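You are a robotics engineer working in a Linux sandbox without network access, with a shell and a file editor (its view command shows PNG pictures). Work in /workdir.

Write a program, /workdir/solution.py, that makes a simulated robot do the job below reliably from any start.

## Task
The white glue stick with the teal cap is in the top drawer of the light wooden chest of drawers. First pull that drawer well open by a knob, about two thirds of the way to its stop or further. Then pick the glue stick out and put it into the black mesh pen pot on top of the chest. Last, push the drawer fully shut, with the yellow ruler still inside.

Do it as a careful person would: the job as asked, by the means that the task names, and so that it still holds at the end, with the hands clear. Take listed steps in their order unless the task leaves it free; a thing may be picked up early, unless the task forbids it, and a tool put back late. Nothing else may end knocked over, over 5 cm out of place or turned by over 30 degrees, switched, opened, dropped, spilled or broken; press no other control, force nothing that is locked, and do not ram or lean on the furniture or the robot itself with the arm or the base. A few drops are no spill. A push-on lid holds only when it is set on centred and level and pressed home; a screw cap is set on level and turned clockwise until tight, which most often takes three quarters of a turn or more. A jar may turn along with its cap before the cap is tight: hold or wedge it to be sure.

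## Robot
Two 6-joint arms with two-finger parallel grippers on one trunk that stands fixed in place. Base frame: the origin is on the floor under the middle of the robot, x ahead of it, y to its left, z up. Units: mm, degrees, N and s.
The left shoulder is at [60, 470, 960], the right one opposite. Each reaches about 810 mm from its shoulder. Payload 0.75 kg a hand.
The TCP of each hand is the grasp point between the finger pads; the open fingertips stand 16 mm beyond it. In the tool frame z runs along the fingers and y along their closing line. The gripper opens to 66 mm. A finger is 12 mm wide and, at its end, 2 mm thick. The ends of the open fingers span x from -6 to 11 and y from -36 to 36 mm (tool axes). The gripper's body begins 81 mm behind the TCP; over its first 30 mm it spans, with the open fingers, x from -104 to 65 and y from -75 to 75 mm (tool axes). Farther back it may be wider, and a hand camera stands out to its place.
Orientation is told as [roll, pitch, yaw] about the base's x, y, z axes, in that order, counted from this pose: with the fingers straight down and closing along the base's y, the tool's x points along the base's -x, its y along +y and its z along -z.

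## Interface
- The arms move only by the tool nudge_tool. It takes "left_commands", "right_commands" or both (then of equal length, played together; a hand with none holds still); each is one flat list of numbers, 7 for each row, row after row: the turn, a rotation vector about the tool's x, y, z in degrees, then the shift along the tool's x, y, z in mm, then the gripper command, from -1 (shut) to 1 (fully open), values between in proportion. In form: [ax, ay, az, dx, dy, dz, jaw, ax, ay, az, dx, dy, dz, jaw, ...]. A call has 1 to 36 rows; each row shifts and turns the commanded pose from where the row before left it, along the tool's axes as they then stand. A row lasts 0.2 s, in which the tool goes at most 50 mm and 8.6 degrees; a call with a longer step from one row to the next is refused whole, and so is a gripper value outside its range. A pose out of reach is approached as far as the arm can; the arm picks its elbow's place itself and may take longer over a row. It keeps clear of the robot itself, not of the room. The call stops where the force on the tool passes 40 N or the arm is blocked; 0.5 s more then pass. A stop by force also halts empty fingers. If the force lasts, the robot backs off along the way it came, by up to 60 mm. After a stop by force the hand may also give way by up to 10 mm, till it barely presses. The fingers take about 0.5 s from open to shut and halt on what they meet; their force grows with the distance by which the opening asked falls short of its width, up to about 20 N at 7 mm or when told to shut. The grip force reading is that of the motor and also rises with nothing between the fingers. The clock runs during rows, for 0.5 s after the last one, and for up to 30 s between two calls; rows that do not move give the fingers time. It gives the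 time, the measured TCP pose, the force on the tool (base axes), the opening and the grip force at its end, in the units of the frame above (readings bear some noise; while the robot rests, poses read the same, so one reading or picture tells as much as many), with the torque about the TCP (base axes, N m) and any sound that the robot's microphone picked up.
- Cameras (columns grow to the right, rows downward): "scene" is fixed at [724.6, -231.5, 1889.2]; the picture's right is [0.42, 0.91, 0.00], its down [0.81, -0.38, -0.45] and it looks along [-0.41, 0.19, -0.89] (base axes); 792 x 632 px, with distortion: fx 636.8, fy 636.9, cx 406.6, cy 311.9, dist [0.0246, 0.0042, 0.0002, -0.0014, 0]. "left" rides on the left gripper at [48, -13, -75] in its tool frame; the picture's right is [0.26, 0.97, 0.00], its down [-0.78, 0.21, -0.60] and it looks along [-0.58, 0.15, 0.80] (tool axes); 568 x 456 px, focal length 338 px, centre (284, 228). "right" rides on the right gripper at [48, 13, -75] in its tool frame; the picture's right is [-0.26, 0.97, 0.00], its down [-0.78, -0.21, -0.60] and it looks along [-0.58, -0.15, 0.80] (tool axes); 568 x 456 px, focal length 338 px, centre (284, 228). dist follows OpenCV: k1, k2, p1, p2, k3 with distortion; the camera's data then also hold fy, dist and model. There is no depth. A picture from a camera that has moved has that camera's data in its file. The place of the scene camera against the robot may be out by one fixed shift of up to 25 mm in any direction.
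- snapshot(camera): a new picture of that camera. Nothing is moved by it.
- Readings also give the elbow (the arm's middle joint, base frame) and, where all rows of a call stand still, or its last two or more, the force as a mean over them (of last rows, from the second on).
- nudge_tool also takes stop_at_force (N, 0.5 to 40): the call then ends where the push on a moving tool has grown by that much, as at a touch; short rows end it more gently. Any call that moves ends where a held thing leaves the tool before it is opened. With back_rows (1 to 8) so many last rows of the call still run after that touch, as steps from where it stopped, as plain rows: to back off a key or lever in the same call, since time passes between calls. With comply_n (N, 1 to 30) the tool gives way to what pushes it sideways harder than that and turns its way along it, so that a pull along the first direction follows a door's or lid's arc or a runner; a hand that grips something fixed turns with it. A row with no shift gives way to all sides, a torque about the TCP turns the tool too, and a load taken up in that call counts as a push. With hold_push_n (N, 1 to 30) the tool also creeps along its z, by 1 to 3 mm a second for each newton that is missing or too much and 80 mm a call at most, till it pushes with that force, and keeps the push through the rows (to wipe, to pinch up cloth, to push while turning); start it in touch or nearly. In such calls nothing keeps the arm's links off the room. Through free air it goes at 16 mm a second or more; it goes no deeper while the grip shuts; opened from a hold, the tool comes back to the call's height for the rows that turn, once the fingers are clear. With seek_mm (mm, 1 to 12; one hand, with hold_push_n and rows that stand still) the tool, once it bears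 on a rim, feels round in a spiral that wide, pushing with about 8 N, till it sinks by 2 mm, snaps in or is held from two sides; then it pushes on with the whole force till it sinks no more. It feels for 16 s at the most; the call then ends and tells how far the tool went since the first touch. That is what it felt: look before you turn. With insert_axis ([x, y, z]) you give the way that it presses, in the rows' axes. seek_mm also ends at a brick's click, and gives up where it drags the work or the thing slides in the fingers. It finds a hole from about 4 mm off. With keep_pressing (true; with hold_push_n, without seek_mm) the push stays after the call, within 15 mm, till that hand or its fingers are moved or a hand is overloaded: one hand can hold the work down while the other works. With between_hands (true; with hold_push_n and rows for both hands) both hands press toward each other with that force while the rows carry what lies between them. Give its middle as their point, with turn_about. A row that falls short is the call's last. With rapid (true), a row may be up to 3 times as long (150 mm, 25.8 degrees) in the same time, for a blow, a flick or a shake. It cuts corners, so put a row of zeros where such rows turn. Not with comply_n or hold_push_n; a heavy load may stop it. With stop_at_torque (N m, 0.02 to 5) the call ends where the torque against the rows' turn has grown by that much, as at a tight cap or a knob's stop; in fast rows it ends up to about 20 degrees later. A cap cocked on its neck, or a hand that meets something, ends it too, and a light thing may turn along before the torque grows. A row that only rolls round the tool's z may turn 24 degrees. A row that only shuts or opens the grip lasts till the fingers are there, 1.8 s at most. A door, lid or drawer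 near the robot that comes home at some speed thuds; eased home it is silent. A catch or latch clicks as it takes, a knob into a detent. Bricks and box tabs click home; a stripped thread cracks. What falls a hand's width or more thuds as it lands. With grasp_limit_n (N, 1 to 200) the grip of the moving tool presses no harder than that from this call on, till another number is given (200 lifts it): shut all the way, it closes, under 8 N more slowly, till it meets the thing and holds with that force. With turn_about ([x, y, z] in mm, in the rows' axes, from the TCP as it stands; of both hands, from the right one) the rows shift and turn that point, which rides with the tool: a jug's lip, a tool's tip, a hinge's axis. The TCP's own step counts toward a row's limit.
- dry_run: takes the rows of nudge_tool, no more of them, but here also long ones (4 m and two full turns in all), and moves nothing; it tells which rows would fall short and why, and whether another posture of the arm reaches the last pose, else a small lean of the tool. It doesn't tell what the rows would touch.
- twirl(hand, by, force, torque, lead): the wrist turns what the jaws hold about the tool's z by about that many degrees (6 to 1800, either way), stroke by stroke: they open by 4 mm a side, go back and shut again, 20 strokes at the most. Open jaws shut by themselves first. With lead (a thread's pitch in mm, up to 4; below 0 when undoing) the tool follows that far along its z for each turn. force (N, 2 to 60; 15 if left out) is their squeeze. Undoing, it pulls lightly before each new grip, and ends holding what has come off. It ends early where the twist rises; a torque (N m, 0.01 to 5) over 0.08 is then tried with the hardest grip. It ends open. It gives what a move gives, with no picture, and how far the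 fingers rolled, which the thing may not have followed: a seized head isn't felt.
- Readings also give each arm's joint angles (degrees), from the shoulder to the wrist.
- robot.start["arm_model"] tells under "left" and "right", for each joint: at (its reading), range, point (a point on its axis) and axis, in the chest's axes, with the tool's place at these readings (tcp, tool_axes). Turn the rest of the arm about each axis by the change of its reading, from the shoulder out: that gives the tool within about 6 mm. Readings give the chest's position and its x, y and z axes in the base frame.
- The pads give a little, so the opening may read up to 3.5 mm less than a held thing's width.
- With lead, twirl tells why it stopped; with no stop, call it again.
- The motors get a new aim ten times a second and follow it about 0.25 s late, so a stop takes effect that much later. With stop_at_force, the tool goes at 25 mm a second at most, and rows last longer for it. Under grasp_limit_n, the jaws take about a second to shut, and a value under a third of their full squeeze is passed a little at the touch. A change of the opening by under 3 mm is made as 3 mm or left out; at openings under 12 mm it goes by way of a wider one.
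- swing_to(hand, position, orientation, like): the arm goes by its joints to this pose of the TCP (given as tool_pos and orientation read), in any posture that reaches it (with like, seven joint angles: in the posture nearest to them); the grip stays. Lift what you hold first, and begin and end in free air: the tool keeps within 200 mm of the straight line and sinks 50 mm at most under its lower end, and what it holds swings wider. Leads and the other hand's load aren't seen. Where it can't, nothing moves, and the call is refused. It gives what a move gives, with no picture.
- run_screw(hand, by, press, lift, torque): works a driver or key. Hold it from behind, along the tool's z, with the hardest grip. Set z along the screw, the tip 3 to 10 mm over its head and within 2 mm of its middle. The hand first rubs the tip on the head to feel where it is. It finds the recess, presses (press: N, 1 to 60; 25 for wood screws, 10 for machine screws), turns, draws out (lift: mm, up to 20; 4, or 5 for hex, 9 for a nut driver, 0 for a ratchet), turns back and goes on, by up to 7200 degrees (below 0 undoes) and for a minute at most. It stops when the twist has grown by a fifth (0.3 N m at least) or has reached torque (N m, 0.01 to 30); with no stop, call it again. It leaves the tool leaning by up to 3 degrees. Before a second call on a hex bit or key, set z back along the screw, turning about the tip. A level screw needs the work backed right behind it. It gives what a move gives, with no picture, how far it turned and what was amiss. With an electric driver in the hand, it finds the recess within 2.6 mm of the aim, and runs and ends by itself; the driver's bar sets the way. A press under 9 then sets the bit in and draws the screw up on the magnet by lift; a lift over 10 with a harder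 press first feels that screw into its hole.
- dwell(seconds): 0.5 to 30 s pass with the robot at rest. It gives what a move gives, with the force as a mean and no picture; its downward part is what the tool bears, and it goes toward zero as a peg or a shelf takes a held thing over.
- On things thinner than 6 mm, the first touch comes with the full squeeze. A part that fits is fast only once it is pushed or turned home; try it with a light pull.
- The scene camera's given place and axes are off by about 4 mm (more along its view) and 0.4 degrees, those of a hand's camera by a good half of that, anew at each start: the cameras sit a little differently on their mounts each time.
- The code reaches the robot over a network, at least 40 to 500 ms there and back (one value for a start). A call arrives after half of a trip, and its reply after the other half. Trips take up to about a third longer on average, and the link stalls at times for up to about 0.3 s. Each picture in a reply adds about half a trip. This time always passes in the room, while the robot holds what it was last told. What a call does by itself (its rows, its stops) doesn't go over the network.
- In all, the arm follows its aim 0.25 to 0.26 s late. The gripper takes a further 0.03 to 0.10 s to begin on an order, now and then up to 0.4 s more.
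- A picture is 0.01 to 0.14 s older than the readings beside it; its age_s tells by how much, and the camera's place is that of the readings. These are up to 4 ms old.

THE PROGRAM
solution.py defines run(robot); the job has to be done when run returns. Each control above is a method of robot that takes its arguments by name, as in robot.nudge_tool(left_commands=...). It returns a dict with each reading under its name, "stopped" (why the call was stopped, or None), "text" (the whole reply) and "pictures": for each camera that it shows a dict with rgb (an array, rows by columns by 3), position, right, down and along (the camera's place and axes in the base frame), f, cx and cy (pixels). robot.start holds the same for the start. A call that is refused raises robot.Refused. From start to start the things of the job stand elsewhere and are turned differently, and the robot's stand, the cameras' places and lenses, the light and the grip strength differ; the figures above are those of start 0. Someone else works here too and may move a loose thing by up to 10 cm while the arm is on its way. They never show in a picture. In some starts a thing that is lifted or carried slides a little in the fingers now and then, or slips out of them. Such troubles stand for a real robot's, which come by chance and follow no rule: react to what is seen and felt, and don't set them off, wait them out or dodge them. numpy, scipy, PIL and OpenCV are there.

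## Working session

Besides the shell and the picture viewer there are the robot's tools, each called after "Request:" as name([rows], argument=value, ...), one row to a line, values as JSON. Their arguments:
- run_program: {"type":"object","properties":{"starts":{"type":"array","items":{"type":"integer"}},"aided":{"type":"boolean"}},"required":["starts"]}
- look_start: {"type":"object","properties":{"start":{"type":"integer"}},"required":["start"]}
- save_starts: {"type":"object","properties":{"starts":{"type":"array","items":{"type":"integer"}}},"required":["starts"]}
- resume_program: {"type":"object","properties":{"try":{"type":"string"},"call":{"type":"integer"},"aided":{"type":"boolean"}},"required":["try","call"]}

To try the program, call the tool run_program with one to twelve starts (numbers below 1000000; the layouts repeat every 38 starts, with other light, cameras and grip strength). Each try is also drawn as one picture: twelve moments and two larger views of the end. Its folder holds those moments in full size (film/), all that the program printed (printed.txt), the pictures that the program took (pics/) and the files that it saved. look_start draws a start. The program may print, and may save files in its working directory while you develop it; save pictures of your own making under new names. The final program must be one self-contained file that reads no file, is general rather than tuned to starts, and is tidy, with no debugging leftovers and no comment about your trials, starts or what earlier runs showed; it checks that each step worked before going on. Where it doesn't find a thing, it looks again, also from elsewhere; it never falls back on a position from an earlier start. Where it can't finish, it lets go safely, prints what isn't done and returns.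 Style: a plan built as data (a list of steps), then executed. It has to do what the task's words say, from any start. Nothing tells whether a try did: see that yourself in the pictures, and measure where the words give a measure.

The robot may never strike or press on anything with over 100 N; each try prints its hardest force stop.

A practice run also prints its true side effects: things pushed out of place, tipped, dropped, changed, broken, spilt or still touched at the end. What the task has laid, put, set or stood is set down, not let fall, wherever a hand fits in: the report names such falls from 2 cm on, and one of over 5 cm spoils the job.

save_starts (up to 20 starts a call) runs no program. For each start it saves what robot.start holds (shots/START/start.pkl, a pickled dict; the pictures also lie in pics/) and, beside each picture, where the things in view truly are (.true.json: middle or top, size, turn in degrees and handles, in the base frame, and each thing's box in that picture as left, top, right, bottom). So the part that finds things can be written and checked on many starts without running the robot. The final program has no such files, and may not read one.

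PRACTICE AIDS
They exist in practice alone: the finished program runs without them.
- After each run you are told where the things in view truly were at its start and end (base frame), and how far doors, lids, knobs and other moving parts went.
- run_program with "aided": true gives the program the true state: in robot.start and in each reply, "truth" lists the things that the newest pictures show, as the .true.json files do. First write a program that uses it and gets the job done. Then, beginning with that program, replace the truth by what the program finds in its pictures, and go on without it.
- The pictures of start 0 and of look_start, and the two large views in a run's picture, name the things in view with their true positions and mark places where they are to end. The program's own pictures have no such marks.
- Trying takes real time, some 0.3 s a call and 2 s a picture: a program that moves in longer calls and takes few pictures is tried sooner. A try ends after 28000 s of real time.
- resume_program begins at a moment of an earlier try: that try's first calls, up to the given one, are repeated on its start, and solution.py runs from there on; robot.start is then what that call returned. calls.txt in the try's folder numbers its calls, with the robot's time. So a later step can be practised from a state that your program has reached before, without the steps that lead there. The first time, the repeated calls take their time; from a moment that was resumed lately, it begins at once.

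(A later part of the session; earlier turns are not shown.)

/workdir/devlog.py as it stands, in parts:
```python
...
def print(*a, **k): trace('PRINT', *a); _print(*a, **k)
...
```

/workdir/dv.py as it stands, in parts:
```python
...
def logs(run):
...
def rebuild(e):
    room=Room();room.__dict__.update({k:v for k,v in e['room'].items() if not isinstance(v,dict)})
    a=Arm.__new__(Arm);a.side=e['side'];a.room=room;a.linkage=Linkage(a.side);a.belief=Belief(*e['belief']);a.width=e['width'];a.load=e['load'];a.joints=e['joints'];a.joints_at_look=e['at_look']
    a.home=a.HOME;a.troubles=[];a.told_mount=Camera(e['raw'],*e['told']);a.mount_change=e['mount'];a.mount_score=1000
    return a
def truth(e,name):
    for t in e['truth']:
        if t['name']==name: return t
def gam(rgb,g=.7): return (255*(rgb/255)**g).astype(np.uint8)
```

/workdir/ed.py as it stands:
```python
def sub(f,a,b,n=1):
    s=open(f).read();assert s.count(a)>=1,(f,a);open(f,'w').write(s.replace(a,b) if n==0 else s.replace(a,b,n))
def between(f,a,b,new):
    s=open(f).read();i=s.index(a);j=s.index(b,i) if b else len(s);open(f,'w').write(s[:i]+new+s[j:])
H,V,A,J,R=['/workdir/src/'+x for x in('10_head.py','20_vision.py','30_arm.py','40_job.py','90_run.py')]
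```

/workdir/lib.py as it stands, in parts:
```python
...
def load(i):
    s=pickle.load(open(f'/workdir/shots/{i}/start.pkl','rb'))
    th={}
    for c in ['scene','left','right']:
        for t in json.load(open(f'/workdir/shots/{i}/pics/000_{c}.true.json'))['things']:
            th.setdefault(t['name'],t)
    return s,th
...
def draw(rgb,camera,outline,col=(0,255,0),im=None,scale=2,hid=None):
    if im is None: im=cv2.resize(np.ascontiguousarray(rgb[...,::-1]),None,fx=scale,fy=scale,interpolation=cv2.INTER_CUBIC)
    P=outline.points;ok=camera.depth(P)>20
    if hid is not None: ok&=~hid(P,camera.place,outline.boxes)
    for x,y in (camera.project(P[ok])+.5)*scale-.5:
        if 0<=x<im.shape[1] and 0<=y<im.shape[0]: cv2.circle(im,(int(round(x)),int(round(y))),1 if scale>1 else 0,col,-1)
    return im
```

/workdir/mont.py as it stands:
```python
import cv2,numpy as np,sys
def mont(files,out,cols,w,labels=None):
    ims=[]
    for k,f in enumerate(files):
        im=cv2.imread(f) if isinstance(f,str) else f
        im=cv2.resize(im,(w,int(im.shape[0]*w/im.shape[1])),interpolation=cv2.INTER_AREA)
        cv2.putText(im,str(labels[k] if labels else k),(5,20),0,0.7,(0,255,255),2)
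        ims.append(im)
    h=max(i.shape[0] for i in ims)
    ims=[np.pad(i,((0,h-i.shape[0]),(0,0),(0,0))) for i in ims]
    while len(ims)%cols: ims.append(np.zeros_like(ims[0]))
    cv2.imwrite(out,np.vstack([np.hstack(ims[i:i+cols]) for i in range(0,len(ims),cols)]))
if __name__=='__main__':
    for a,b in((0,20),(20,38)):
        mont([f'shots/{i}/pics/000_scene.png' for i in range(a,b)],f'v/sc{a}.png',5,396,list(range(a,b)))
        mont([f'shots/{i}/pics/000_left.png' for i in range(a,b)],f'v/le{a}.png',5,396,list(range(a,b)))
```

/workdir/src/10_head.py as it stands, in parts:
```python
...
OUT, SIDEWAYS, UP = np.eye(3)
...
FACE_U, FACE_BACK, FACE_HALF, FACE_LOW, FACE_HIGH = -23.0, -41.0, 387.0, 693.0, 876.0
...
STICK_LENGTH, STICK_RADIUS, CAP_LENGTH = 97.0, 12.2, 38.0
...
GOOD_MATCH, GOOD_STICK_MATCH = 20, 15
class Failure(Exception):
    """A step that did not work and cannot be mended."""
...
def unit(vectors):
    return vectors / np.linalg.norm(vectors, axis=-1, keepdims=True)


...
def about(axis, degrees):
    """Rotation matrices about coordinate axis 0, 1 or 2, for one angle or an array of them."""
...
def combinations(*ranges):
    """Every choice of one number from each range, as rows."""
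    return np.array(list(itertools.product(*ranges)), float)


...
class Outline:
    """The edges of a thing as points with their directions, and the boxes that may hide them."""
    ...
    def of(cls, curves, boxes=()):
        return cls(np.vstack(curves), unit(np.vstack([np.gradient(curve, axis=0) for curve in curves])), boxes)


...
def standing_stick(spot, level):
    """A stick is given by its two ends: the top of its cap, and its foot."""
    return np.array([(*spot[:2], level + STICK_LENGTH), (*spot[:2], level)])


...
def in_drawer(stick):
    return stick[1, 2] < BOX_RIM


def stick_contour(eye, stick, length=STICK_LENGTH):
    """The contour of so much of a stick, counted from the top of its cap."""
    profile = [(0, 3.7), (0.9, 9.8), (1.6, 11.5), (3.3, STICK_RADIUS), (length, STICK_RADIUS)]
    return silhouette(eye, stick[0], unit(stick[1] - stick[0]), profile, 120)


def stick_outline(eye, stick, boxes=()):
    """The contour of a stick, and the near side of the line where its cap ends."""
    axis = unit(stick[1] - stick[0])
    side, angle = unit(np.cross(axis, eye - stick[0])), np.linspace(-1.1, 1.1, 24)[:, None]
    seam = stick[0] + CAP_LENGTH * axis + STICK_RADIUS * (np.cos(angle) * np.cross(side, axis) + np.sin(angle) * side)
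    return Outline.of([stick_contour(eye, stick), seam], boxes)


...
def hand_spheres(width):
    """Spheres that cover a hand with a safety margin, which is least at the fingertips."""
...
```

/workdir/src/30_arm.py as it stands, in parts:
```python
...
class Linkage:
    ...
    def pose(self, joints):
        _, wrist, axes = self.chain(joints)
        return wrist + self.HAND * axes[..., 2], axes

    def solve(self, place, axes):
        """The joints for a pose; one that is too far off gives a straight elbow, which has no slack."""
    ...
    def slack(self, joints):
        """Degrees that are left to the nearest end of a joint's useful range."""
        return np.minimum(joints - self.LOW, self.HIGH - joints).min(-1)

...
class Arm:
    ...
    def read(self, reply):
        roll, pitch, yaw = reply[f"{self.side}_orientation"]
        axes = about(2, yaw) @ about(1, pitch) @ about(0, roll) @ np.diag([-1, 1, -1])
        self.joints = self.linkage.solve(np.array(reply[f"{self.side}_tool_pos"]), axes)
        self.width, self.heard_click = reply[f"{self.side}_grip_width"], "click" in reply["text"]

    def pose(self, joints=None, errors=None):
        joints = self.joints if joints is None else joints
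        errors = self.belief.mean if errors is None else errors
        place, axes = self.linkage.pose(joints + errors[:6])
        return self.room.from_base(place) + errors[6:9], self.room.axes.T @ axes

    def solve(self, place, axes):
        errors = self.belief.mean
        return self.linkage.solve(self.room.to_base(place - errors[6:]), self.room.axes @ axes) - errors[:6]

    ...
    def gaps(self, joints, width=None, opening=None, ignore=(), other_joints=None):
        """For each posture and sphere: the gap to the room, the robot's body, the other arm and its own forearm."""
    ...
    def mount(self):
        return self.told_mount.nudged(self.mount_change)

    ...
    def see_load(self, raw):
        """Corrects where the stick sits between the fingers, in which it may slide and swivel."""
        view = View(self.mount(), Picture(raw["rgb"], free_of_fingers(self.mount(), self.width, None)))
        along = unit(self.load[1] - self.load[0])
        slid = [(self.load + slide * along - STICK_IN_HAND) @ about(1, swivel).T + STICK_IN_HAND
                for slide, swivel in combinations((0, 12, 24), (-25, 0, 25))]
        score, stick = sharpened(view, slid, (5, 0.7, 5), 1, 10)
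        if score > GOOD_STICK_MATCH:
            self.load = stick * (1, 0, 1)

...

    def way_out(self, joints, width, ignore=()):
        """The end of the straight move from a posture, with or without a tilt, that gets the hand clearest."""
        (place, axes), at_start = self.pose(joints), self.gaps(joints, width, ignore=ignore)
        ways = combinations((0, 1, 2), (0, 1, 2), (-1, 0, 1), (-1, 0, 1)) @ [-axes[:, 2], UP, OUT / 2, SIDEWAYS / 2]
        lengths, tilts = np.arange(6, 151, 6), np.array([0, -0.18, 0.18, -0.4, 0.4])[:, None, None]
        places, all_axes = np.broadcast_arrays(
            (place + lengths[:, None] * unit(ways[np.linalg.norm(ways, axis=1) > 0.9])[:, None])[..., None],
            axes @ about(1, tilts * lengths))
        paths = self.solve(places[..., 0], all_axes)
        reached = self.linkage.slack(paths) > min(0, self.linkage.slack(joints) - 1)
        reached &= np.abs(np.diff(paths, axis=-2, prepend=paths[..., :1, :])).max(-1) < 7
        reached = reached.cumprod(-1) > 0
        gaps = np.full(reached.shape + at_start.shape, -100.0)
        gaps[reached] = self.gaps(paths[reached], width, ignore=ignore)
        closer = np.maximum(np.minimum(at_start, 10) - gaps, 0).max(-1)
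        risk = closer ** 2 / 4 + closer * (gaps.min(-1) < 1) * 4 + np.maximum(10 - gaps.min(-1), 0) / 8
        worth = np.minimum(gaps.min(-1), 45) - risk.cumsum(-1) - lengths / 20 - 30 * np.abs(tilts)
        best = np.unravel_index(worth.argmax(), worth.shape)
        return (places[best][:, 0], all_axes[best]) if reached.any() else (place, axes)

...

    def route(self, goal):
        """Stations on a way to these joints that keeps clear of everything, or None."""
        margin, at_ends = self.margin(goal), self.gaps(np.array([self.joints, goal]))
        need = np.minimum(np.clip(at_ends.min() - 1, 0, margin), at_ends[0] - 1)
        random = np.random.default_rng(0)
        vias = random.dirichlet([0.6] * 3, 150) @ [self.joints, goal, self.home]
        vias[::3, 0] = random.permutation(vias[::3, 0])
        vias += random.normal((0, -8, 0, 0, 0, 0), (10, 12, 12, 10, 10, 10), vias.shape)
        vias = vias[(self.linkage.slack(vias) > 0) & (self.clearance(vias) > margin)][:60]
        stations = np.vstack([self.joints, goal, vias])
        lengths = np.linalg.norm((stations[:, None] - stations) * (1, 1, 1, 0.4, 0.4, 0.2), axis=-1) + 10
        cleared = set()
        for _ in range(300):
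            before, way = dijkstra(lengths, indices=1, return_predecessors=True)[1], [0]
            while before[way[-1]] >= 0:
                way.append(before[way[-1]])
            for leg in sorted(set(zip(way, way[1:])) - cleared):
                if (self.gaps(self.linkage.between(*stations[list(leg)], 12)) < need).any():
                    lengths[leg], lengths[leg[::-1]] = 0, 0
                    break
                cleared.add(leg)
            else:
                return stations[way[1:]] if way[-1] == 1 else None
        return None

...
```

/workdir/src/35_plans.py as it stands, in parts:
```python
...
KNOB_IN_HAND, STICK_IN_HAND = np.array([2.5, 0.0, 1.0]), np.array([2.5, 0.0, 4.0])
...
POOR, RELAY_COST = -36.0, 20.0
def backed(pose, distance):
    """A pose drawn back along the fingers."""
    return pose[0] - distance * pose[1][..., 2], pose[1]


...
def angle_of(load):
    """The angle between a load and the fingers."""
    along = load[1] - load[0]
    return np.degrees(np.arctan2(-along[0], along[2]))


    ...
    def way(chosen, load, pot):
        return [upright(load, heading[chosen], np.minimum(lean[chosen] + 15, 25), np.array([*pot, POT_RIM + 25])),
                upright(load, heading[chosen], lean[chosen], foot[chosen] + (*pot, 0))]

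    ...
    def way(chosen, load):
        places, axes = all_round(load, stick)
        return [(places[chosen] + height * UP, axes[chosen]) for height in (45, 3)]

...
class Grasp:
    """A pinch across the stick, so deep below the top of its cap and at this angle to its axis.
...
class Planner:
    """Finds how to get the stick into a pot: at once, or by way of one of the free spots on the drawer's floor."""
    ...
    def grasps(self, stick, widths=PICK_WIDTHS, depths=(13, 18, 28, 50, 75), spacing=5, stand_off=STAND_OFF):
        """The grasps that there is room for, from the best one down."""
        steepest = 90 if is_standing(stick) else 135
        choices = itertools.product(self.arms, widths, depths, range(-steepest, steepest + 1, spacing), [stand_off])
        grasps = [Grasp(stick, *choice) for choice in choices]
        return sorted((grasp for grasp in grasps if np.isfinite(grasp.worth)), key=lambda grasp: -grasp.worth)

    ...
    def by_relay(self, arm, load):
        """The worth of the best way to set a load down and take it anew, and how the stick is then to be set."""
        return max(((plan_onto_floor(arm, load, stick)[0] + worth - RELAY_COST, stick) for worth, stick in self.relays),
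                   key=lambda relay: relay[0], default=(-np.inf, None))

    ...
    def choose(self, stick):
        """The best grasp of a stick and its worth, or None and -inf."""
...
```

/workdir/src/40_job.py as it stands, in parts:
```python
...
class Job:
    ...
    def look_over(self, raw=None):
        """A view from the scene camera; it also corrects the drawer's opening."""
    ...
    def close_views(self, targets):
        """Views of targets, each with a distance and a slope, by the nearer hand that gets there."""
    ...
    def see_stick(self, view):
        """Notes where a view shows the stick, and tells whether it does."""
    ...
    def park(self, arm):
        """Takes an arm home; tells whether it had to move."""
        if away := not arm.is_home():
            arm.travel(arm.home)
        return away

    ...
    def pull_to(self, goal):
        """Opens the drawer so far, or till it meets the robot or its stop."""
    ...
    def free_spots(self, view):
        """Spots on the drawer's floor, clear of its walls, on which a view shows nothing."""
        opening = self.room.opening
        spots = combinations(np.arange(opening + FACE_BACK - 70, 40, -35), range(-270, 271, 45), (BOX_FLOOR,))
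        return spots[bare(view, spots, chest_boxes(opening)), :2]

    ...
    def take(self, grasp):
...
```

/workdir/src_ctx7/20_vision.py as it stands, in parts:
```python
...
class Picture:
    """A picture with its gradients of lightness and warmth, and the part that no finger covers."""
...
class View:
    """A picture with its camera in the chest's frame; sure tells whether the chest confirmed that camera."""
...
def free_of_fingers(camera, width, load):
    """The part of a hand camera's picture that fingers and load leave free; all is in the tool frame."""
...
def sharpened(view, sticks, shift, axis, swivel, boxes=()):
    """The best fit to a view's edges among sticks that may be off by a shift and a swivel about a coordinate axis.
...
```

```bash
cd /workdir; export OMP_NUM_THREADS=1; cat ov.py; python3 ov.py 033_start3:65,67,70; python3 tp3.py 3
```

```text
from dv import *
ims=[];lab=[]
for spec in sys.argv[1:]:
    run,ns=spec.split(':')
    for e in logs(run):
        if (ns=='all' or str(e['n']) in ns.split(',') or ns=='load' and e.get('load') is not None):
            cam=Camera(e['raw'],*e['cam']);im=draw(gam(e['raw']['rgb']),cam,ChestOutline(e['cam'][0],e['opening']).at(e['opening']),hid=hidden)
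            if e['room']['pot'] is not None: draw(None,cam,pot_outline(e['room']['pot']),(255,0,255),im)
            if e['room']['stick'] is not None: draw(None,cam,Outline.of([stick_contour(cam.place,e['room']['stick'])]),(0,0,255),im)
            if e.get('load') is not None:
                m=rebuild(e).mount()
                draw(None,m,Outline.of([stick_contour(m.place,e['load'])]),(0,0,255),im);draw(None,m,Outline.of([stick_contour(m.place,e['load_after'])]),(0,255,255),im)
            ims.append(im);lab.append(f"{run[9:]} {e['n']}")
c=2 if len(ims)<=4 else 3 if len(ims)<=9 else 4
mont(ims,'v/a.png',c,min(1700//c,700),lab)
3 [275] -58: r -18 w52 d13 a10 s80 cl 6 | rel -inf fall 5 lean 10 cl 30 el 11 11 RELAY -41 [[164.0, -180.0, 827.0], [164.0, -180.0, 730.0]] 6s [343] -45: r -5 w52 d18 a-5 s80 cl 12 | rel -inf fall 5 lean 10 cl 37 el 11 11 RELAY -39 [[197.0, -180.0, 827.0], [197.0, -180.0, 730.0]] 13s
```

View /workdir/v/a.png

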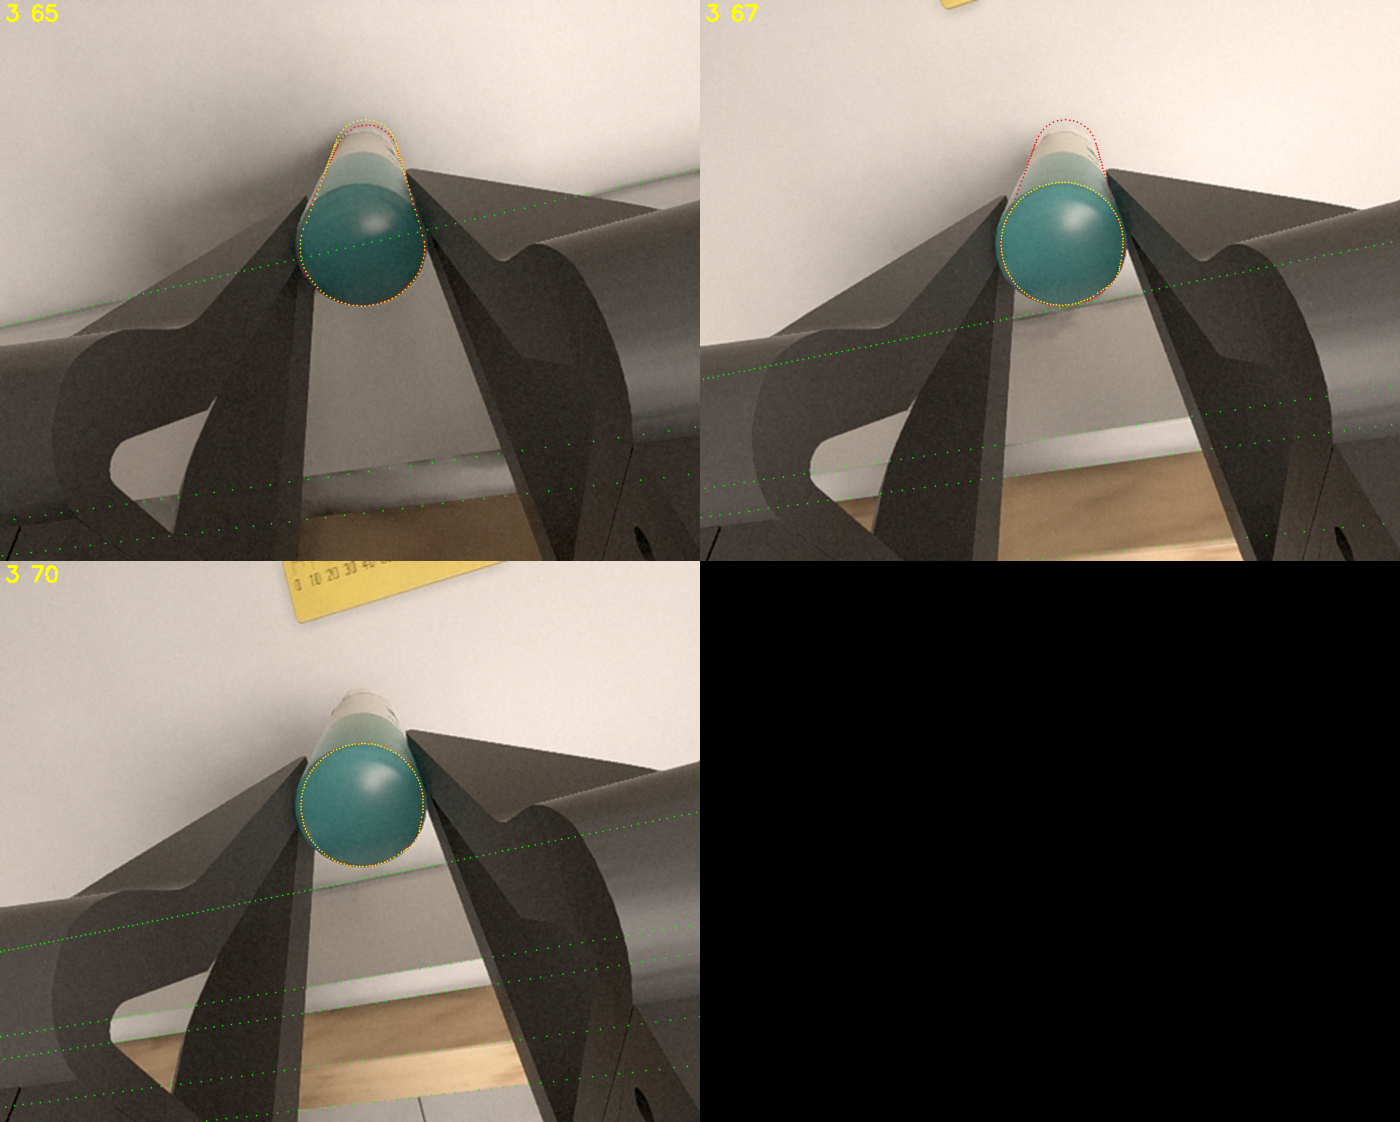

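```bash
cd /workdir; export OMP_NUM_THREADS=1; cat > t85.py <<'E'
from dv import *
import multiprocessing as mp,os
def frame_of(L):
    for e in L:
        t=truth(e,'top chest drawer')
        if t:
            u=unit(np.array(t['axis']));return np.array(t['handles']).mean(0)*(1,1,0)-u*t['now'],np.column_stack([u,np.cross(UP,u),UP])
def one(run):
    out=[]
    try: L=logs(run)
    except Exception as x: return out
    F=frame_of(L);prev=None
    for e in L:
        if e.get('load') is None:
            if e['side']!='scene': prev=None
            continue
        t=truth(e,'glue stick');a=rebuild(e)
        if prev is not None: a.load=prev
        l0=a.load;a.see_load(e['raw']);prev=a.load;a.belief.mean=e['after'];p,ax=a.pose()
        ang=lambda l:np.degrees(np.arctan2(l[0,0]-l[1,0],l[1,2]-l[0,2]))
        if t is None: continue
        c=(np.array(t['centre'])-F[0])@F[1]+(2.7,-2,3)
        f=lambda l:np.linalg.norm(p+ax@l.mean(0)-c)
        out.append((run,e['n'],ang(l0),ang(a.load),ang(e['load_after']),f(a.load),f(e['load_after']),np.degrees(np.arccos((ax@unit(a.load[0]-a.load[1]))[2]*.99999)),t.get('tilt') or 0))
    return out
runs=[os.path.basename(r) for r in sorted(glob.glob('runs/0*')) if int(os.path.basename(r)[:3])>=20 and os.path.exists(r+'/log.pkl')]
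with mp.Pool(2) as P: R=sum(P.map(one,runs,1),[])
for r in R:
    if r[5]>9 or abs(r[3]-r[4])>6 or abs(r[7]-r[8])>7: print(r[0],r[1],'ang %.0f -> %.0f (logged %.0f) err %.1f (logged %.1f) tilt %.0f true %.0f'%r[2:])
X=np.array([r[5:] for r in R]);print(len(R),'mean err',X[:,:2].mean(0),'tilt err',np.abs(X[:,2]-X[:,3]).mean())
E
time python3 t85.py
```

```text
025_start15 69 ang 25 -> 32 (logged 32) err 3.3 (logged 3.3) tilt 24 true 17
025_start15 73 ang 32 -> 33 (logged 33) err 7.3 (logged 7.3) tilt 23 true 31
025_start23 86 ang -20 -> -19 (logged -19) err 13.8 (logged 13.8) tilt 2 true 1
025_start23 91 ang -19 -> -19 (logged -19) err 10.9 (logged 10.9) tilt 1 true 3
030_start25 47 ang 20 -> 35 (logged 35) err 9.0 (logged 9.0) tilt 15 true 0
030_start25 49 ang 35 -> 34 (logged 34) err 7.8 (logged 7.8) tilt 14 true 1
033_start3 67 ang 8 -> 37 (logged 37) err 20.6 (logged 20.6) tilt 17 true 11
033_start3 70 ang 37 -> 38 (logged 38) err 21.0 (logged 21.0) tilt 16 true 11
033_start3 72 ang 38 -> 38 (logged 38) err 21.0 (logged 21.0) tilt 16 true 11
033_start3 74 ang 38 -> 38 (logged 38) err 20.3 (logged 20.3) tilt 16 true 11
033_start3 76 ang 38 -> 38 (logged 38) err 20.1 (logged 20.1) tilt 16 true 11
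033_start3 78 ang 38 -> 38 (logged 38) err 20.1 (logged 20.1) tilt 16 true 11
033_start3 80 ang 38 -> 37 (logged 37) err 20.6 (logged 20.6) tilt 16 true 11
033_start3 82 ang 37 -> 38 (logged 38) err 20.7 (logged 20.7) tilt 16 true 11
033_start3 84 ang 38 -> 38 (logged 38) err 20.7 (logged 20.7) tilt 16 true 11
106 mean err [5.2 5.2] tilt err 1.839856175985166
real	1m57.022s
user	3m27.577s
sys	0m6.703s
```

```bash
cd /workdir; export OMP_NUM_THREADS=1; python3 - <<'E'
from ed import *
between(H,'def stick_outline(','def finger_section','''def stick_outline(eye, stick, boxes=()):
    """The contour of a stick, and the near side of the lines where its cap begins and ends."""
    axis = unit(stick[1] - stick[0])
    side, angle = unit(np.cross(axis, eye - stick[0])), np.linspace(-1.2, 1.2, 30)[:, None]
    arc = stick[0] + STICK_RADIUS * (np.cos(angle) * np.cross(side, axis) + np.sin(angle) * side)
    return Outline.of([stick_contour(eye, stick), arc + 2 * axis, arc + CAP_LENGTH * axis], boxes)


''')
E
time python3 t85.py
```

```text
025_start15 69 ang 24 -> 25 (logged 32) err 3.0 (logged 3.3) tilt 17 true 17
025_start15 73 ang 25 -> 25 (logged 33) err 1.7 (logged 7.3) tilt 32 true 31
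025_start23 86 ang -20 -> -19 (logged -19) err 13.8 (logged 13.8) tilt 2 true 1
025_start23 91 ang -18 -> -19 (logged -19) err 10.9 (logged 10.9) tilt 1 true 3
030_start25 47 ang 20 -> 20 (logged 35) err 3.3 (logged 9.0) tilt 0 true 0
030_start25 49 ang 20 -> 20 (logged 34) err 3.7 (logged 7.8) tilt 1 true 1
033_start12 55 ang 30 -> 29 (logged 35) err 2.6 (logged 2.7) tilt 1 true 2
033_start19 44 ang 33 -> 51 (logged 31) err 17.3 (logged 4.5) tilt 1 true 16
033_start3 67 ang 11 -> 11 (logged 37) err 3.2 (logged 20.6) tilt 9 true 11
033_start3 70 ang 11 -> 12 (logged 38) err 2.7 (logged 21.0) tilt 10 true 11
033_start3 72 ang 12 -> 12 (logged 38) err 3.3 (logged 21.0) tilt 10 true 11
033_start3 74 ang 12 -> 12 (logged 38) err 3.4 (logged 20.3) tilt 10 true 11
033_start3 76 ang 12 -> 12 (logged 38) err 3.4 (logged 20.1) tilt 10 true 11
033_start3 78 ang 12 -> 12 (logged 38) err 4.0 (logged 20.1) tilt 10 true 11
033_start3 80 ang 12 -> 11 (logged 37) err 4.0 (logged 20.6) tilt 10 true 11
033_start3 82 ang 11 -> 12 (logged 38) err 3.9 (logged 20.7) tilt 10 true 11
033_start3 84 ang 12 -> 12 (logged 38) err 4.0 (logged 20.7) tilt 10 true 11
106 mean err [3.6 5.2] tilt err 0.9876060508541318
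real	1m58.855s
user	3m30.906s
sys	0m6.421s
```

```bash
cd /workdir; export OMP_NUM_THREADS=1; cat > t86.py <<'E'
from dv import *
ims=[];lab=[]
for spec in sys.argv[1:]:
  run,ns=spec.split(':')
  for e in logs(run):
    if str(e['n']) in ns.split(',') and e.get('load') is not None:
        a=rebuild(e);m=a.mount();view = View(m, Picture(e['raw']["rgb"], free_of_fingers(m, a.width, None)))
        along = unit(a.load[1] - a.load[0]);im=gam(e['raw']['rgb']).copy()
        for slide, swivel in combinations((0, 12, 24), (-25, 0, 25)):
            s=(a.load + slide * along - STICK_IN_HAND) @ about(1, swivel).T + STICK_IN_HAND
            sc,st=sharpened(view,[s],(5, 0.7, 5), 1, 10);print(e['n'],slide,swivel,round(sc,1),st[0],round(angle_of(st)))
        a.see_load(e['raw']);draw(None,m,stick_outline(m.place,e['load']),(0,0,255),im);draw(None,m,stick_outline(m.place,a.load),(0,255,255),im)
        ims.append(im[60:340,130:440]);lab.append(f"{run[9:]} {e['n']}")
mont(ims,'v/a.png',2,620,lab)
E
python3 t86.py 033_start19:44,42 025_start23:86
```

```text
44 0.0 -25.0 23.0 [ 15.9  -0.8 -12.3] 51
44 0.0 0.0 21.4 [11.8 -0.  -7.7] 31
44 0.0 25.0 15.1 [11.7 -0.3 -9.8] 17
44 12.0 -25.0 18.4 [ 15.6  -0.9 -11.7] 51
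44 12.0 0.0 19.6 [11.2 -0.1 -7.5] 26
44 12.0 25.0 13.6 [11.2 -0.4 -8.8] 18
44 24.0 -25.0 10.6 [2.3 0.8 5.5] 54
44 24.0 0.0 6.7 [8.4 0.9 1.3] 30
44 24.0 25.0 5.4 [2.  1.4 2.3] 15
86 0.0 -25.0 12.7 [  8.7  -0.6 -18.3] 0
86 0.0 0.0 38.7 [ -0.5   0.  -21.8] -19
86 0.0 25.0 31.7 [ -1.    0.1 -21.5] -19
86 12.0 -25.0 10.6 [ 5.3 -1.1 -4.9] 1
86 12.0 0.0 20.6 [  2.5  -0.3 -13.1] -17
86 12.0 25.0 21.4 [ -3.8  -0.2 -16.3] -23
86 24.0 -25.0 10.5 [ 9.5 -0.5 14.3] 0
86 24.0 0.0 29.1 [10.6 -0.  14.5] -22
86 24.0 25.0 25.4 [10.6 -0.  14.5] -22
```

View /workdir/v/a.png

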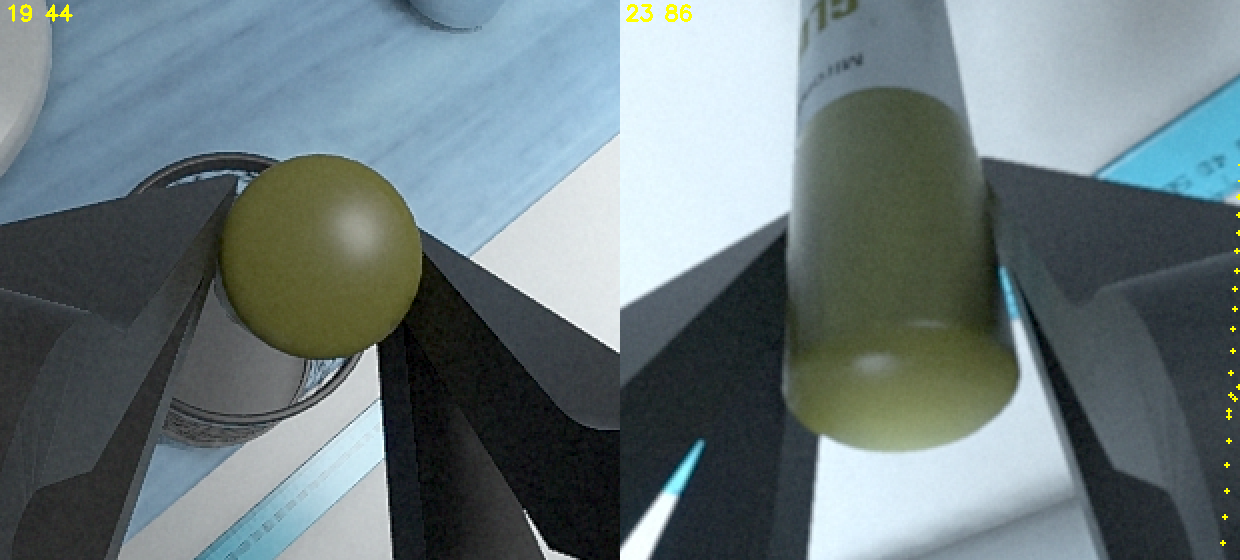

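```bash
cd /workdir; export OMP_NUM_THREADS=1; python3 - <<'E'
from ed import *
sub(A,'''        score, stick = sharpened(view, slid, (5, 0.7, 5), 1, 10)
        if score > GOOD_STICK_MATCH:
''','''        as_it_was, anew = (sharpened(view, sticks, (5, 0.7, 5), 1, 7) for sticks in ([self.load], slid))
        score, stick = anew if anew[0] > as_it_was[0] + 6 else as_it_was
        if score > GOOD_STICK_MATCH:
''')
E
time python3 t85.py; cat > t87.py <<'E'
from tp2 import *
L=logs('033_start3');el=[x for x in L if x['side']=='left'][-1];er=[x for x in L if x['side']=='right' and x['n']<52][-1];es=[x for x in L if x['n']==51][0]
a=rebuild(el);b=rebuild(er);room=a.room=b.room;room.__dict__.update(es['room']);a.other=b;b.other=a
a.belief.mean=el['after'];b.belief.mean=er['after'];print(room.stick,room.opening,b.belief.mean)
for t in (273,343):
    room.stick=room.stick+(t-room.opening)*OUT;room.opening=t
    P=Planner([a,b],room.pot,combinations(np.arange(273 + FACE_BACK - 70, 40, -35), range(-270, 271, 45)))
    for g in P.grasps(room.stick)[:5]:
        q=g.arm.solve(*g.pose(room.stick));G=g.arm.gaps(q,g.width,ignore=['stick']);print(t,g.arm.side,g.width,g.depth,g.angle,round(g.worth),g.axes[:,2],q.round(),G.min(),G.argmin(),P.by_relay(g.arm,g.load)[0])
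E
python3 t87.py
```

```text
025_start15 69 ang 24 -> 25 (logged 32) err 3.0 (logged 3.3) tilt 17 true 17
025_start15 73 ang 25 -> 25 (logged 33) err 2.1 (logged 7.3) tilt 31 true 31
025_start23 86 ang -20 -> -19 (logged -19) err 13.8 (logged 13.8) tilt 2 true 1
025_start23 91 ang -18 -> -19 (logged -19) err 10.9 (logged 10.9) tilt 1 true 3
030_start25 47 ang 20 -> 20 (logged 35) err 3.3 (logged 9.0) tilt 0 true 0
030_start25 49 ang 20 -> 20 (logged 34) err 3.6 (logged 7.8) tilt 1 true 1
033_start12 55 ang 30 -> 28 (logged 35) err 2.8 (logged 2.7) tilt 1 true 2
033_start12 57 ang 28 -> 26 (logged 33) err 4.7 (logged 2.6) tilt 3 true 1
033_start12 61 ang 26 -> 26 (logged 33) err 5.9 (logged 5.1) tilt 31 true 27
033_start3 67 ang 11 -> 11 (logged 37) err 3.2 (logged 20.6) tilt 9 true 11
033_start3 70 ang 11 -> 12 (logged 38) err 2.7 (logged 21.0) tilt 10 true 11
033_start3 72 ang 12 -> 12 (logged 38) err 3.3 (logged 21.0) tilt 10 true 11
033_start3 74 ang 12 -> 12 (logged 38) err 3.4 (logged 20.3) tilt 10 true 11
033_start3 76 ang 12 -> 12 (logged 38) err 3.4 (logged 20.1) tilt 10 true 11
033_start3 78 ang 12 -> 11 (logged 38) err 4.2 (logged 20.1) tilt 10 true 11
033_start3 80 ang 11 -> 11 (logged 37) err 3.9 (logged 20.6) tilt 10 true 11
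033_start3 82 ang 11 -> 12 (logged 38) err 3.9 (logged 20.7) tilt 10 true 11
033_start3 84 ang 12 -> 12 (logged 38) err 4.0 (logged 20.7) tilt 10 true 11
106 mean err [3.5 5.2] tilt err 0.8998387360711759
[[184.   10.3 826.7]
 [184.   10.3 729.7]] 273.0406032186938 [ 0.9  0.2 -0.5 -3.2 -0.1 -0.6  6.2 -3.6 -3.7]
273 right 52.0 13 10 -28 [-0.2 -0.  -1. ] [ 25.  61.  35.   6.  74. 161.] 3.2109813690185547 48 -43.84494660967317
273 right 52.0 18 10 -29 [-0.2 -0.  -1. ] [ 25.  62.  36.   6.  74. 161.] 2.4082651138305664 56 -44.50644102604288
273 right 41.0 13 10 -32 [-0.2 -0.  -1. ] [ 25.  61.  35.   6.  74. 161.] 3.2109813690185547 48 -43.84494660967317
273 right 41.0 18 10 -32 [-0.2 -0.  -1. ] [ 25.  62.  36.   6.  74. 161.] 2.4082651138305664 56 -44.50644102604288
273 right 34.0 13 10 -38 [-0.2 -0.  -1. ] [ 25.  61.  35.   6.  74. 161.] 3.2109813690185547 48 -43.84494660967317
343 right 52.0 18 -5 -8 [ 0.1  0.  -1. ] [ 25.  55.  48.   1.  82. 157.] 8.889545440673828 49 -inf
343 right 52.0 18 0 -11 [ 0.  0. -1.] [ 24.  51.  56.   3.  73. 161.] 9.382499694824219 48 -inf
343 right 41.0 18 -5 -12 [ 0.1  0.  -1. ] [ 25.  55.  48.   1.  82. 157.] 9.359889030456543 49 -inf
343 right 52.0 13 -5 -14 [ 0.1  0.  -1. ] [ 25.  55.  48.   1.  82. 152.] 7.483907699584961 49 -inf
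343 right 52.0 18 5 -14 [-0.1 -0.  -1. ] [ 24.  47.  64.   5.  65. 159.] 6.13690185546875 48 -inf
real	2m10.662s
user	3m52.493s
sys	0m7.054s
```

```bash
cd /workdir; export OMP_NUM_THREADS=1; python3 - <<'E'
from ed import *
between(J,'    def pick(self):','    def take(self','''    def worth_if_widest(self, spots):
        """The worth of the best plan for the stick if the drawer were as far open as it goes."""
        room, (opening, stick) = self.room, (self.room.opening, self.room.stick)
        shift = (self.widest - opening) * OUT
        room.opening, room.stick = self.widest, stick + shift
        worth = Planner(self.arms, room.pot, spots + shift[:2]).choose(room.stick)[1]
        room.opening, room.stick = opening, stick
        return worth

    def pick(self):
        room = self.room
        for arm in self.arms:
            self.park(arm)
        spots = self.free_spots(self.look_over())
        self.planner = Planner(self.arms, room.pot, spots)
        grasp, worth = self.planner.choose(room.stick)
        if (worth < POOR and in_drawer(room.stick) and room.opening < self.widest - 12 and self.widenings < 2
                and (grasp is None or self.worth_if_widest(spots) > worth + 6)):
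            self.widenings += 1
            return self.pull_to(self.widest)
        if grasp is None:
            any(self.see_stick(view) for view in self.close_views([(room.stick.mean(0), 260, 50)]))
            raise Failure("there is no room for the hand round it")
        self.take(grasp)

''')
E
cat > t88.py <<'E'
from tp2 import *
L=logs('033_start1');el=[x for x in L if x['n']==59][0];er=[x for x in L if x['side']=='right' and x['n']<59][-1]
a=rebuild(el);b=rebuild(er);room=b.room=a.room;a.other=b;b.other=a;b.joints=b.HOME;a.home=a.HOME+30*np.eye(6)[0]
a.belief.mean=el['after'];b.belief.mean=er['after'];room.stick=standing_stick((-102.4,-235.5),730.4);a.width=52.;a.joints_at_look=a.joints;room.opening=229
loc=hand_spheres(52.)[0]
def who(q): 
    g=a.gaps(q);k=g.argmin();return round(float(g[k]),1),(loc[k] if k<len(loc) else k-len(loc))
for ang in(-85,-90):
  g=Grasp(room.stick,a,52.,13,ang,30.);pose=backed(g.pose(room.stick),30)
  st=[pose]
  for _ in range(4):
    q=a.solve(*st[0]);print(st[0][0],st[0][1].T,q.round(),who(q),a.route(q) is not None)
    st.insert(0,a.way_out(q,52.))
E
python3 t88.py
```

```text
[ -69.3 -229.7  819.9] [[ 0.1  0.  -1. ]
 [ 0.2 -1.   0. ]
 [-1.  -0.2 -0.1]] [ 54.  62.  76. -76.  97. 137.] (4.0, array([   0.,    0., -200.])) False
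[ -71.7 -232.1  824.8] [[ 0.1  0.  -1. ]
 [ 0.2 -1.  -0. ]
 [-1.  -0.2 -0.1]] [ 54.  61.  77. -76.  97. 138.] (6.5, array([   0.,    0., -200.])) False
[ -69.3 -234.6  829.7] [[ 0.1  0.  -1. ]
 [ 0.2 -1.  -0. ]
 [-1.  -0.2 -0.1]] [ 54.  60.  78. -76.  97. 138.] (3.7, array([-24.7, -48.2, -46. ])) False
[ -67.1 -231.6  834.4] [[ 0.1  0.  -1. ]
 [ 0.2 -1.  -0. ]
 [-1.  -0.2 -0.1]] [ 54.  59.  78. -76.  98. 137.] (2.3, array([   0.,    0., -200.])) False
[ -68.9 -241.4  816.9] [[ 0.  -0.  -1. ]
 [-0.2 -1.   0. ]
 [-1.   0.2 -0. ]] [ 56.  56.  98. -93.  89. 151.] (3.0, array([   0.,    0., -200.])) False
[ -73.8 -236.5  826.7] [[ 0.   0.  -1. ]
 [-0.2 -1.  -0. ]
 [-1.   0.2 -0. ]] [ 55.  55.  97. -93.  88. 150.] (7.9, array([   0.,    0., -200.])) False
[ -71.6 -239.6  831.3] [[ 0.   0.  -1. ]
 [-0.2 -1.  -0. ]
 [-1.   0.2 -0. ]] [ 55.  54.  98. -93.  88. 150.] (5.4, array([-24.7,  48.2, -46. ])) False
[ -69.3 -242.7  835.9] [[ 0.   0.  -1. ]
 [-0.2 -1.  -0. ]
 [-1.   0.2 -0. ]] [ 56.  53. 100. -93.  88. 150.] (3.4, array([   0.,    0., -200.])) False
```

```bash
cd /workdir; export OMP_NUM_THREADS=1; cp src/30_arm.py /tmp/arm_before_cem.py; python3 - <<'E'
from ed import *
between(A,'    def way_out(self','    def route(self','''    def rate_ways(self, joints, width, moves):
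        """For ways from a posture, given as the shift and tilt after each step: poses, clearance and worth."""
        (place, axes), at_start = self.pose(joints), self.gaps(joints, width)
        places, all_axes = place + moves[..., :3], axes @ about(1, moves[..., 3])
        paths = self.solve(places, all_axes)
        reached = self.linkage.slack(paths) > min(0, self.linkage.slack(joints) - 1)
        reached &= np.abs(np.diff(paths, axis=1, prepend=paths[:, :1])).max(-1) < 7
        reached = reached.cumprod(1) > 0
        gaps = np.full(reached.shape + at_start.shape, -100.0)
        gaps[reached] = self.gaps(paths[reached], width)
        closer, clearance = np.maximum(np.minimum(at_start, 10) - gaps, 0).max(-1), gaps.min(-1)
        effort = np.abs(np.diff(moves, axis=1, prepend=0)) @ (0.04, 0.04, 0.04, 0.2)
        risk = closer ** 2 / 4 + closer * (clearance < 1) * 4 + np.maximum(10 - clearance, 0) / 8
        return places, all_axes, clearance, np.minimum(clearance, 45) - (risk + effort).cumsum(1)

    def way_out(self, joints, width):
        """Poses that lead from a posture into the clear: one straight move if that will do, else a bent way."""
        ways = combinations((0, 1, 2), (0, 1, 2), (-1, 0, 1), (-1, 0, 1)) @ [-self.pose(joints)[1][:, 2], UP, OUT / 2, SIDEWAYS / 2]
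        steps = [6 * np.append(way, tilt) for way in unit(ways[np.linalg.norm(ways, axis=1) > 0.9]) for tilt in (0, -0.18, 0.18, -0.4, 0.4)]
        legs, random = np.repeat(np.array(steps)[:, None], 5, 1), np.random.default_rng(0)
        for spread in np.geomspace(2, 0.2, 25):
            places, axes, clearance, worth = self.rate_ways(joints, width, np.repeat(legs, 5, 1).cumsum(1))
            ...
''')
E
cp /tmp/arm_before_cem.py src/30_arm.py
cat > t89.py <<'E'
exec(open('t88.py').read().split('for ang in')[0])
def rate(self,joints,width,moves):
        (place, axes), at_start = self.pose(joints), self.gaps(joints, width)
        places, all_axes = place + moves[..., :3], axes @ about(1, moves[..., 3])
        paths = self.solve(places, all_axes)
        reached = self.linkage.slack(paths) > min(0, self.linkage.slack(joints) - 1)
        reached &= np.abs(np.diff(paths, axis=1, prepend=paths[:, :1])).max(-1) < 7
        reached = reached.cumprod(1) > 0
        gaps = np.full(reached.shape + at_start.shape, -100.0)
        gaps[reached] = self.gaps(paths[reached], width)
        return places,all_axes,gaps.min(-1)
def bent(a,joints,width,seed=0):
    random=np.random.default_rng(seed);legs=np.zeros((20,4,4));legs[...,:3]=(UP-a.pose(joints)[1][:,2])*2.5
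    for spread in np.geomspace(2.5,0.15,24):
        legs=np.repeat(legs[:20],12,0);noise=spread*random.normal(size=legs.shape)*(1,1,1,0.6);noise[::12]=0;legs=legs+noise*(random.random((len(legs),4,1))<0.6)
        moves=np.repeat(legs,5,1).cumsum(1)
        places,axes,cl=rate(a,joints,width,moves)
        worth=3*np.minimum(cl[:,-1],25)-0.1*(np.maximum(10-cl,0)**2).sum(1)-np.linalg.norm(legs,axis=-1).sum(1)*0.3
        order=np.argsort(-worth);legs=legs[order]
    k=order[0];return worth[k],cl[k],moves[k,4::5]
for ang in(-85,-90):
  g=Grasp(room.stick,a,52.,13,ang,30.)
  for seed in (0,1):
    a.load=None;t0=time.time();w,cl,m=bent(a,a.solve(*backed(g.pose(room.stick),30)),52.,seed);print(ang,round(w),cl.round(),m.round().tolist(),round(time.time()-t0))
    st=room.stick;a.load=g.load;room.holder=a;q=a.solve(*g.pose(st));room.stick=None;w,cl,m=bent(a,q,23.,seed);print('   load',round(w),cl.round(),m.round().tolist());room.stick=st;room.holder=None;a.load=None
E
python3 t89.py
```

```text
-85 63 [ 3.  8. 15. 12.  8. 10. 11. 12. 13. 14. 13. 12. 12. 11. 10. 13. 17. 20. 23. 25.] [[20.0, 13.0, -24.0, 29.0], [39.0, 14.0, -24.0, 34.0], [64.0, 9.0, -13.0, 48.0], [74.0, 6.0, -8.0, 39.0]] 3
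   load 57 [ 4.  7.  7.  9. 18. 23. 23. 23. 23. 24. 25. 27. 28. 30. 32. 36. 38. 40. 38. 38.] [[96.0, -14.0, 17.0, 28.0], [135.0, -4.0, 6.0, 43.0], [131.0, 4.0, 4.0, 53.0], [150.0, -14.0, 25.0, 61.0]]
-85 67 [ 6.  9. 12. 12. 10. 12. 12. 14. 14. 14. 13. 13. 13. 13. 13. 14. 16. 20. 23. 26.] [[-7.0, 2.0, -11.0, 10.0], [29.0, 2.0, -12.0, 23.0], [50.0, 1.0, 2.0, 25.0], [80.0, -13.0, 8.0, 33.0]] 3
   load 30 [ 3.  5.  8.  8.  8.  9.  9. 10. 11. 12. 12. 12. 12. 12. 12. 12. 13. 13. 13. 14.] [[24.0, -10.0, 12.0, -6.0], [24.0, -16.0, 13.0, -16.0], [24.0, -20.0, 11.0, -15.0], [22.0, -21.0, 12.0, -14.0]]
-90 66 [ 6.  9. 10. 11.  9. 10. 10. 11. 12. 13. 12. 10. 10. 10. 11. 14. 17. 20. 23. 26.] [[-13.0, 4.0, -8.0, 11.0], [14.0, 15.0, -10.0, 21.0], [42.0, 9.0, -6.0, 30.0], [59.0, 24.0, -19.0, 41.0]] 3
   load 55 [ 3.  6.  9. 10. 10.  9.  7.  6.  6.  7.  9.  9. 10. 13. 16. 18. 20. 23. 24. 26.] [[12.0, 6.0, 14.0, -10.0], [37.0, 21.0, 5.0, 16.0], [87.0, 10.0, 6.0, 33.0], [109.0, 22.0, 13.0, 40.0]]
-90 67 [ 6.  9. 11. 11.  9. 11. 12. 11. 11. 10. 11. 13. 15. 17. 18. 20. 21. 23. 24. 26.] [[-14.0, 6.0, -8.0, 11.0], [19.0, 6.0, -5.0, 25.0], [54.0, 9.0, -16.0, 42.0], [61.0, 20.0, -17.0, 41.0]] 3
   load 32 [ 4.  8. 11. 11.  9. 11. 12. 13. 12. 10. 11. 11. 12. 12. 11. 12. 13. 13. 14. 14.] [[3.0, 9.0, 18.0, -12.0], [1.0, 44.0, 8.0, -9.0], [26.0, 36.0, 15.0, -12.0], [21.0, 34.0, 12.0, -9.0]]
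```

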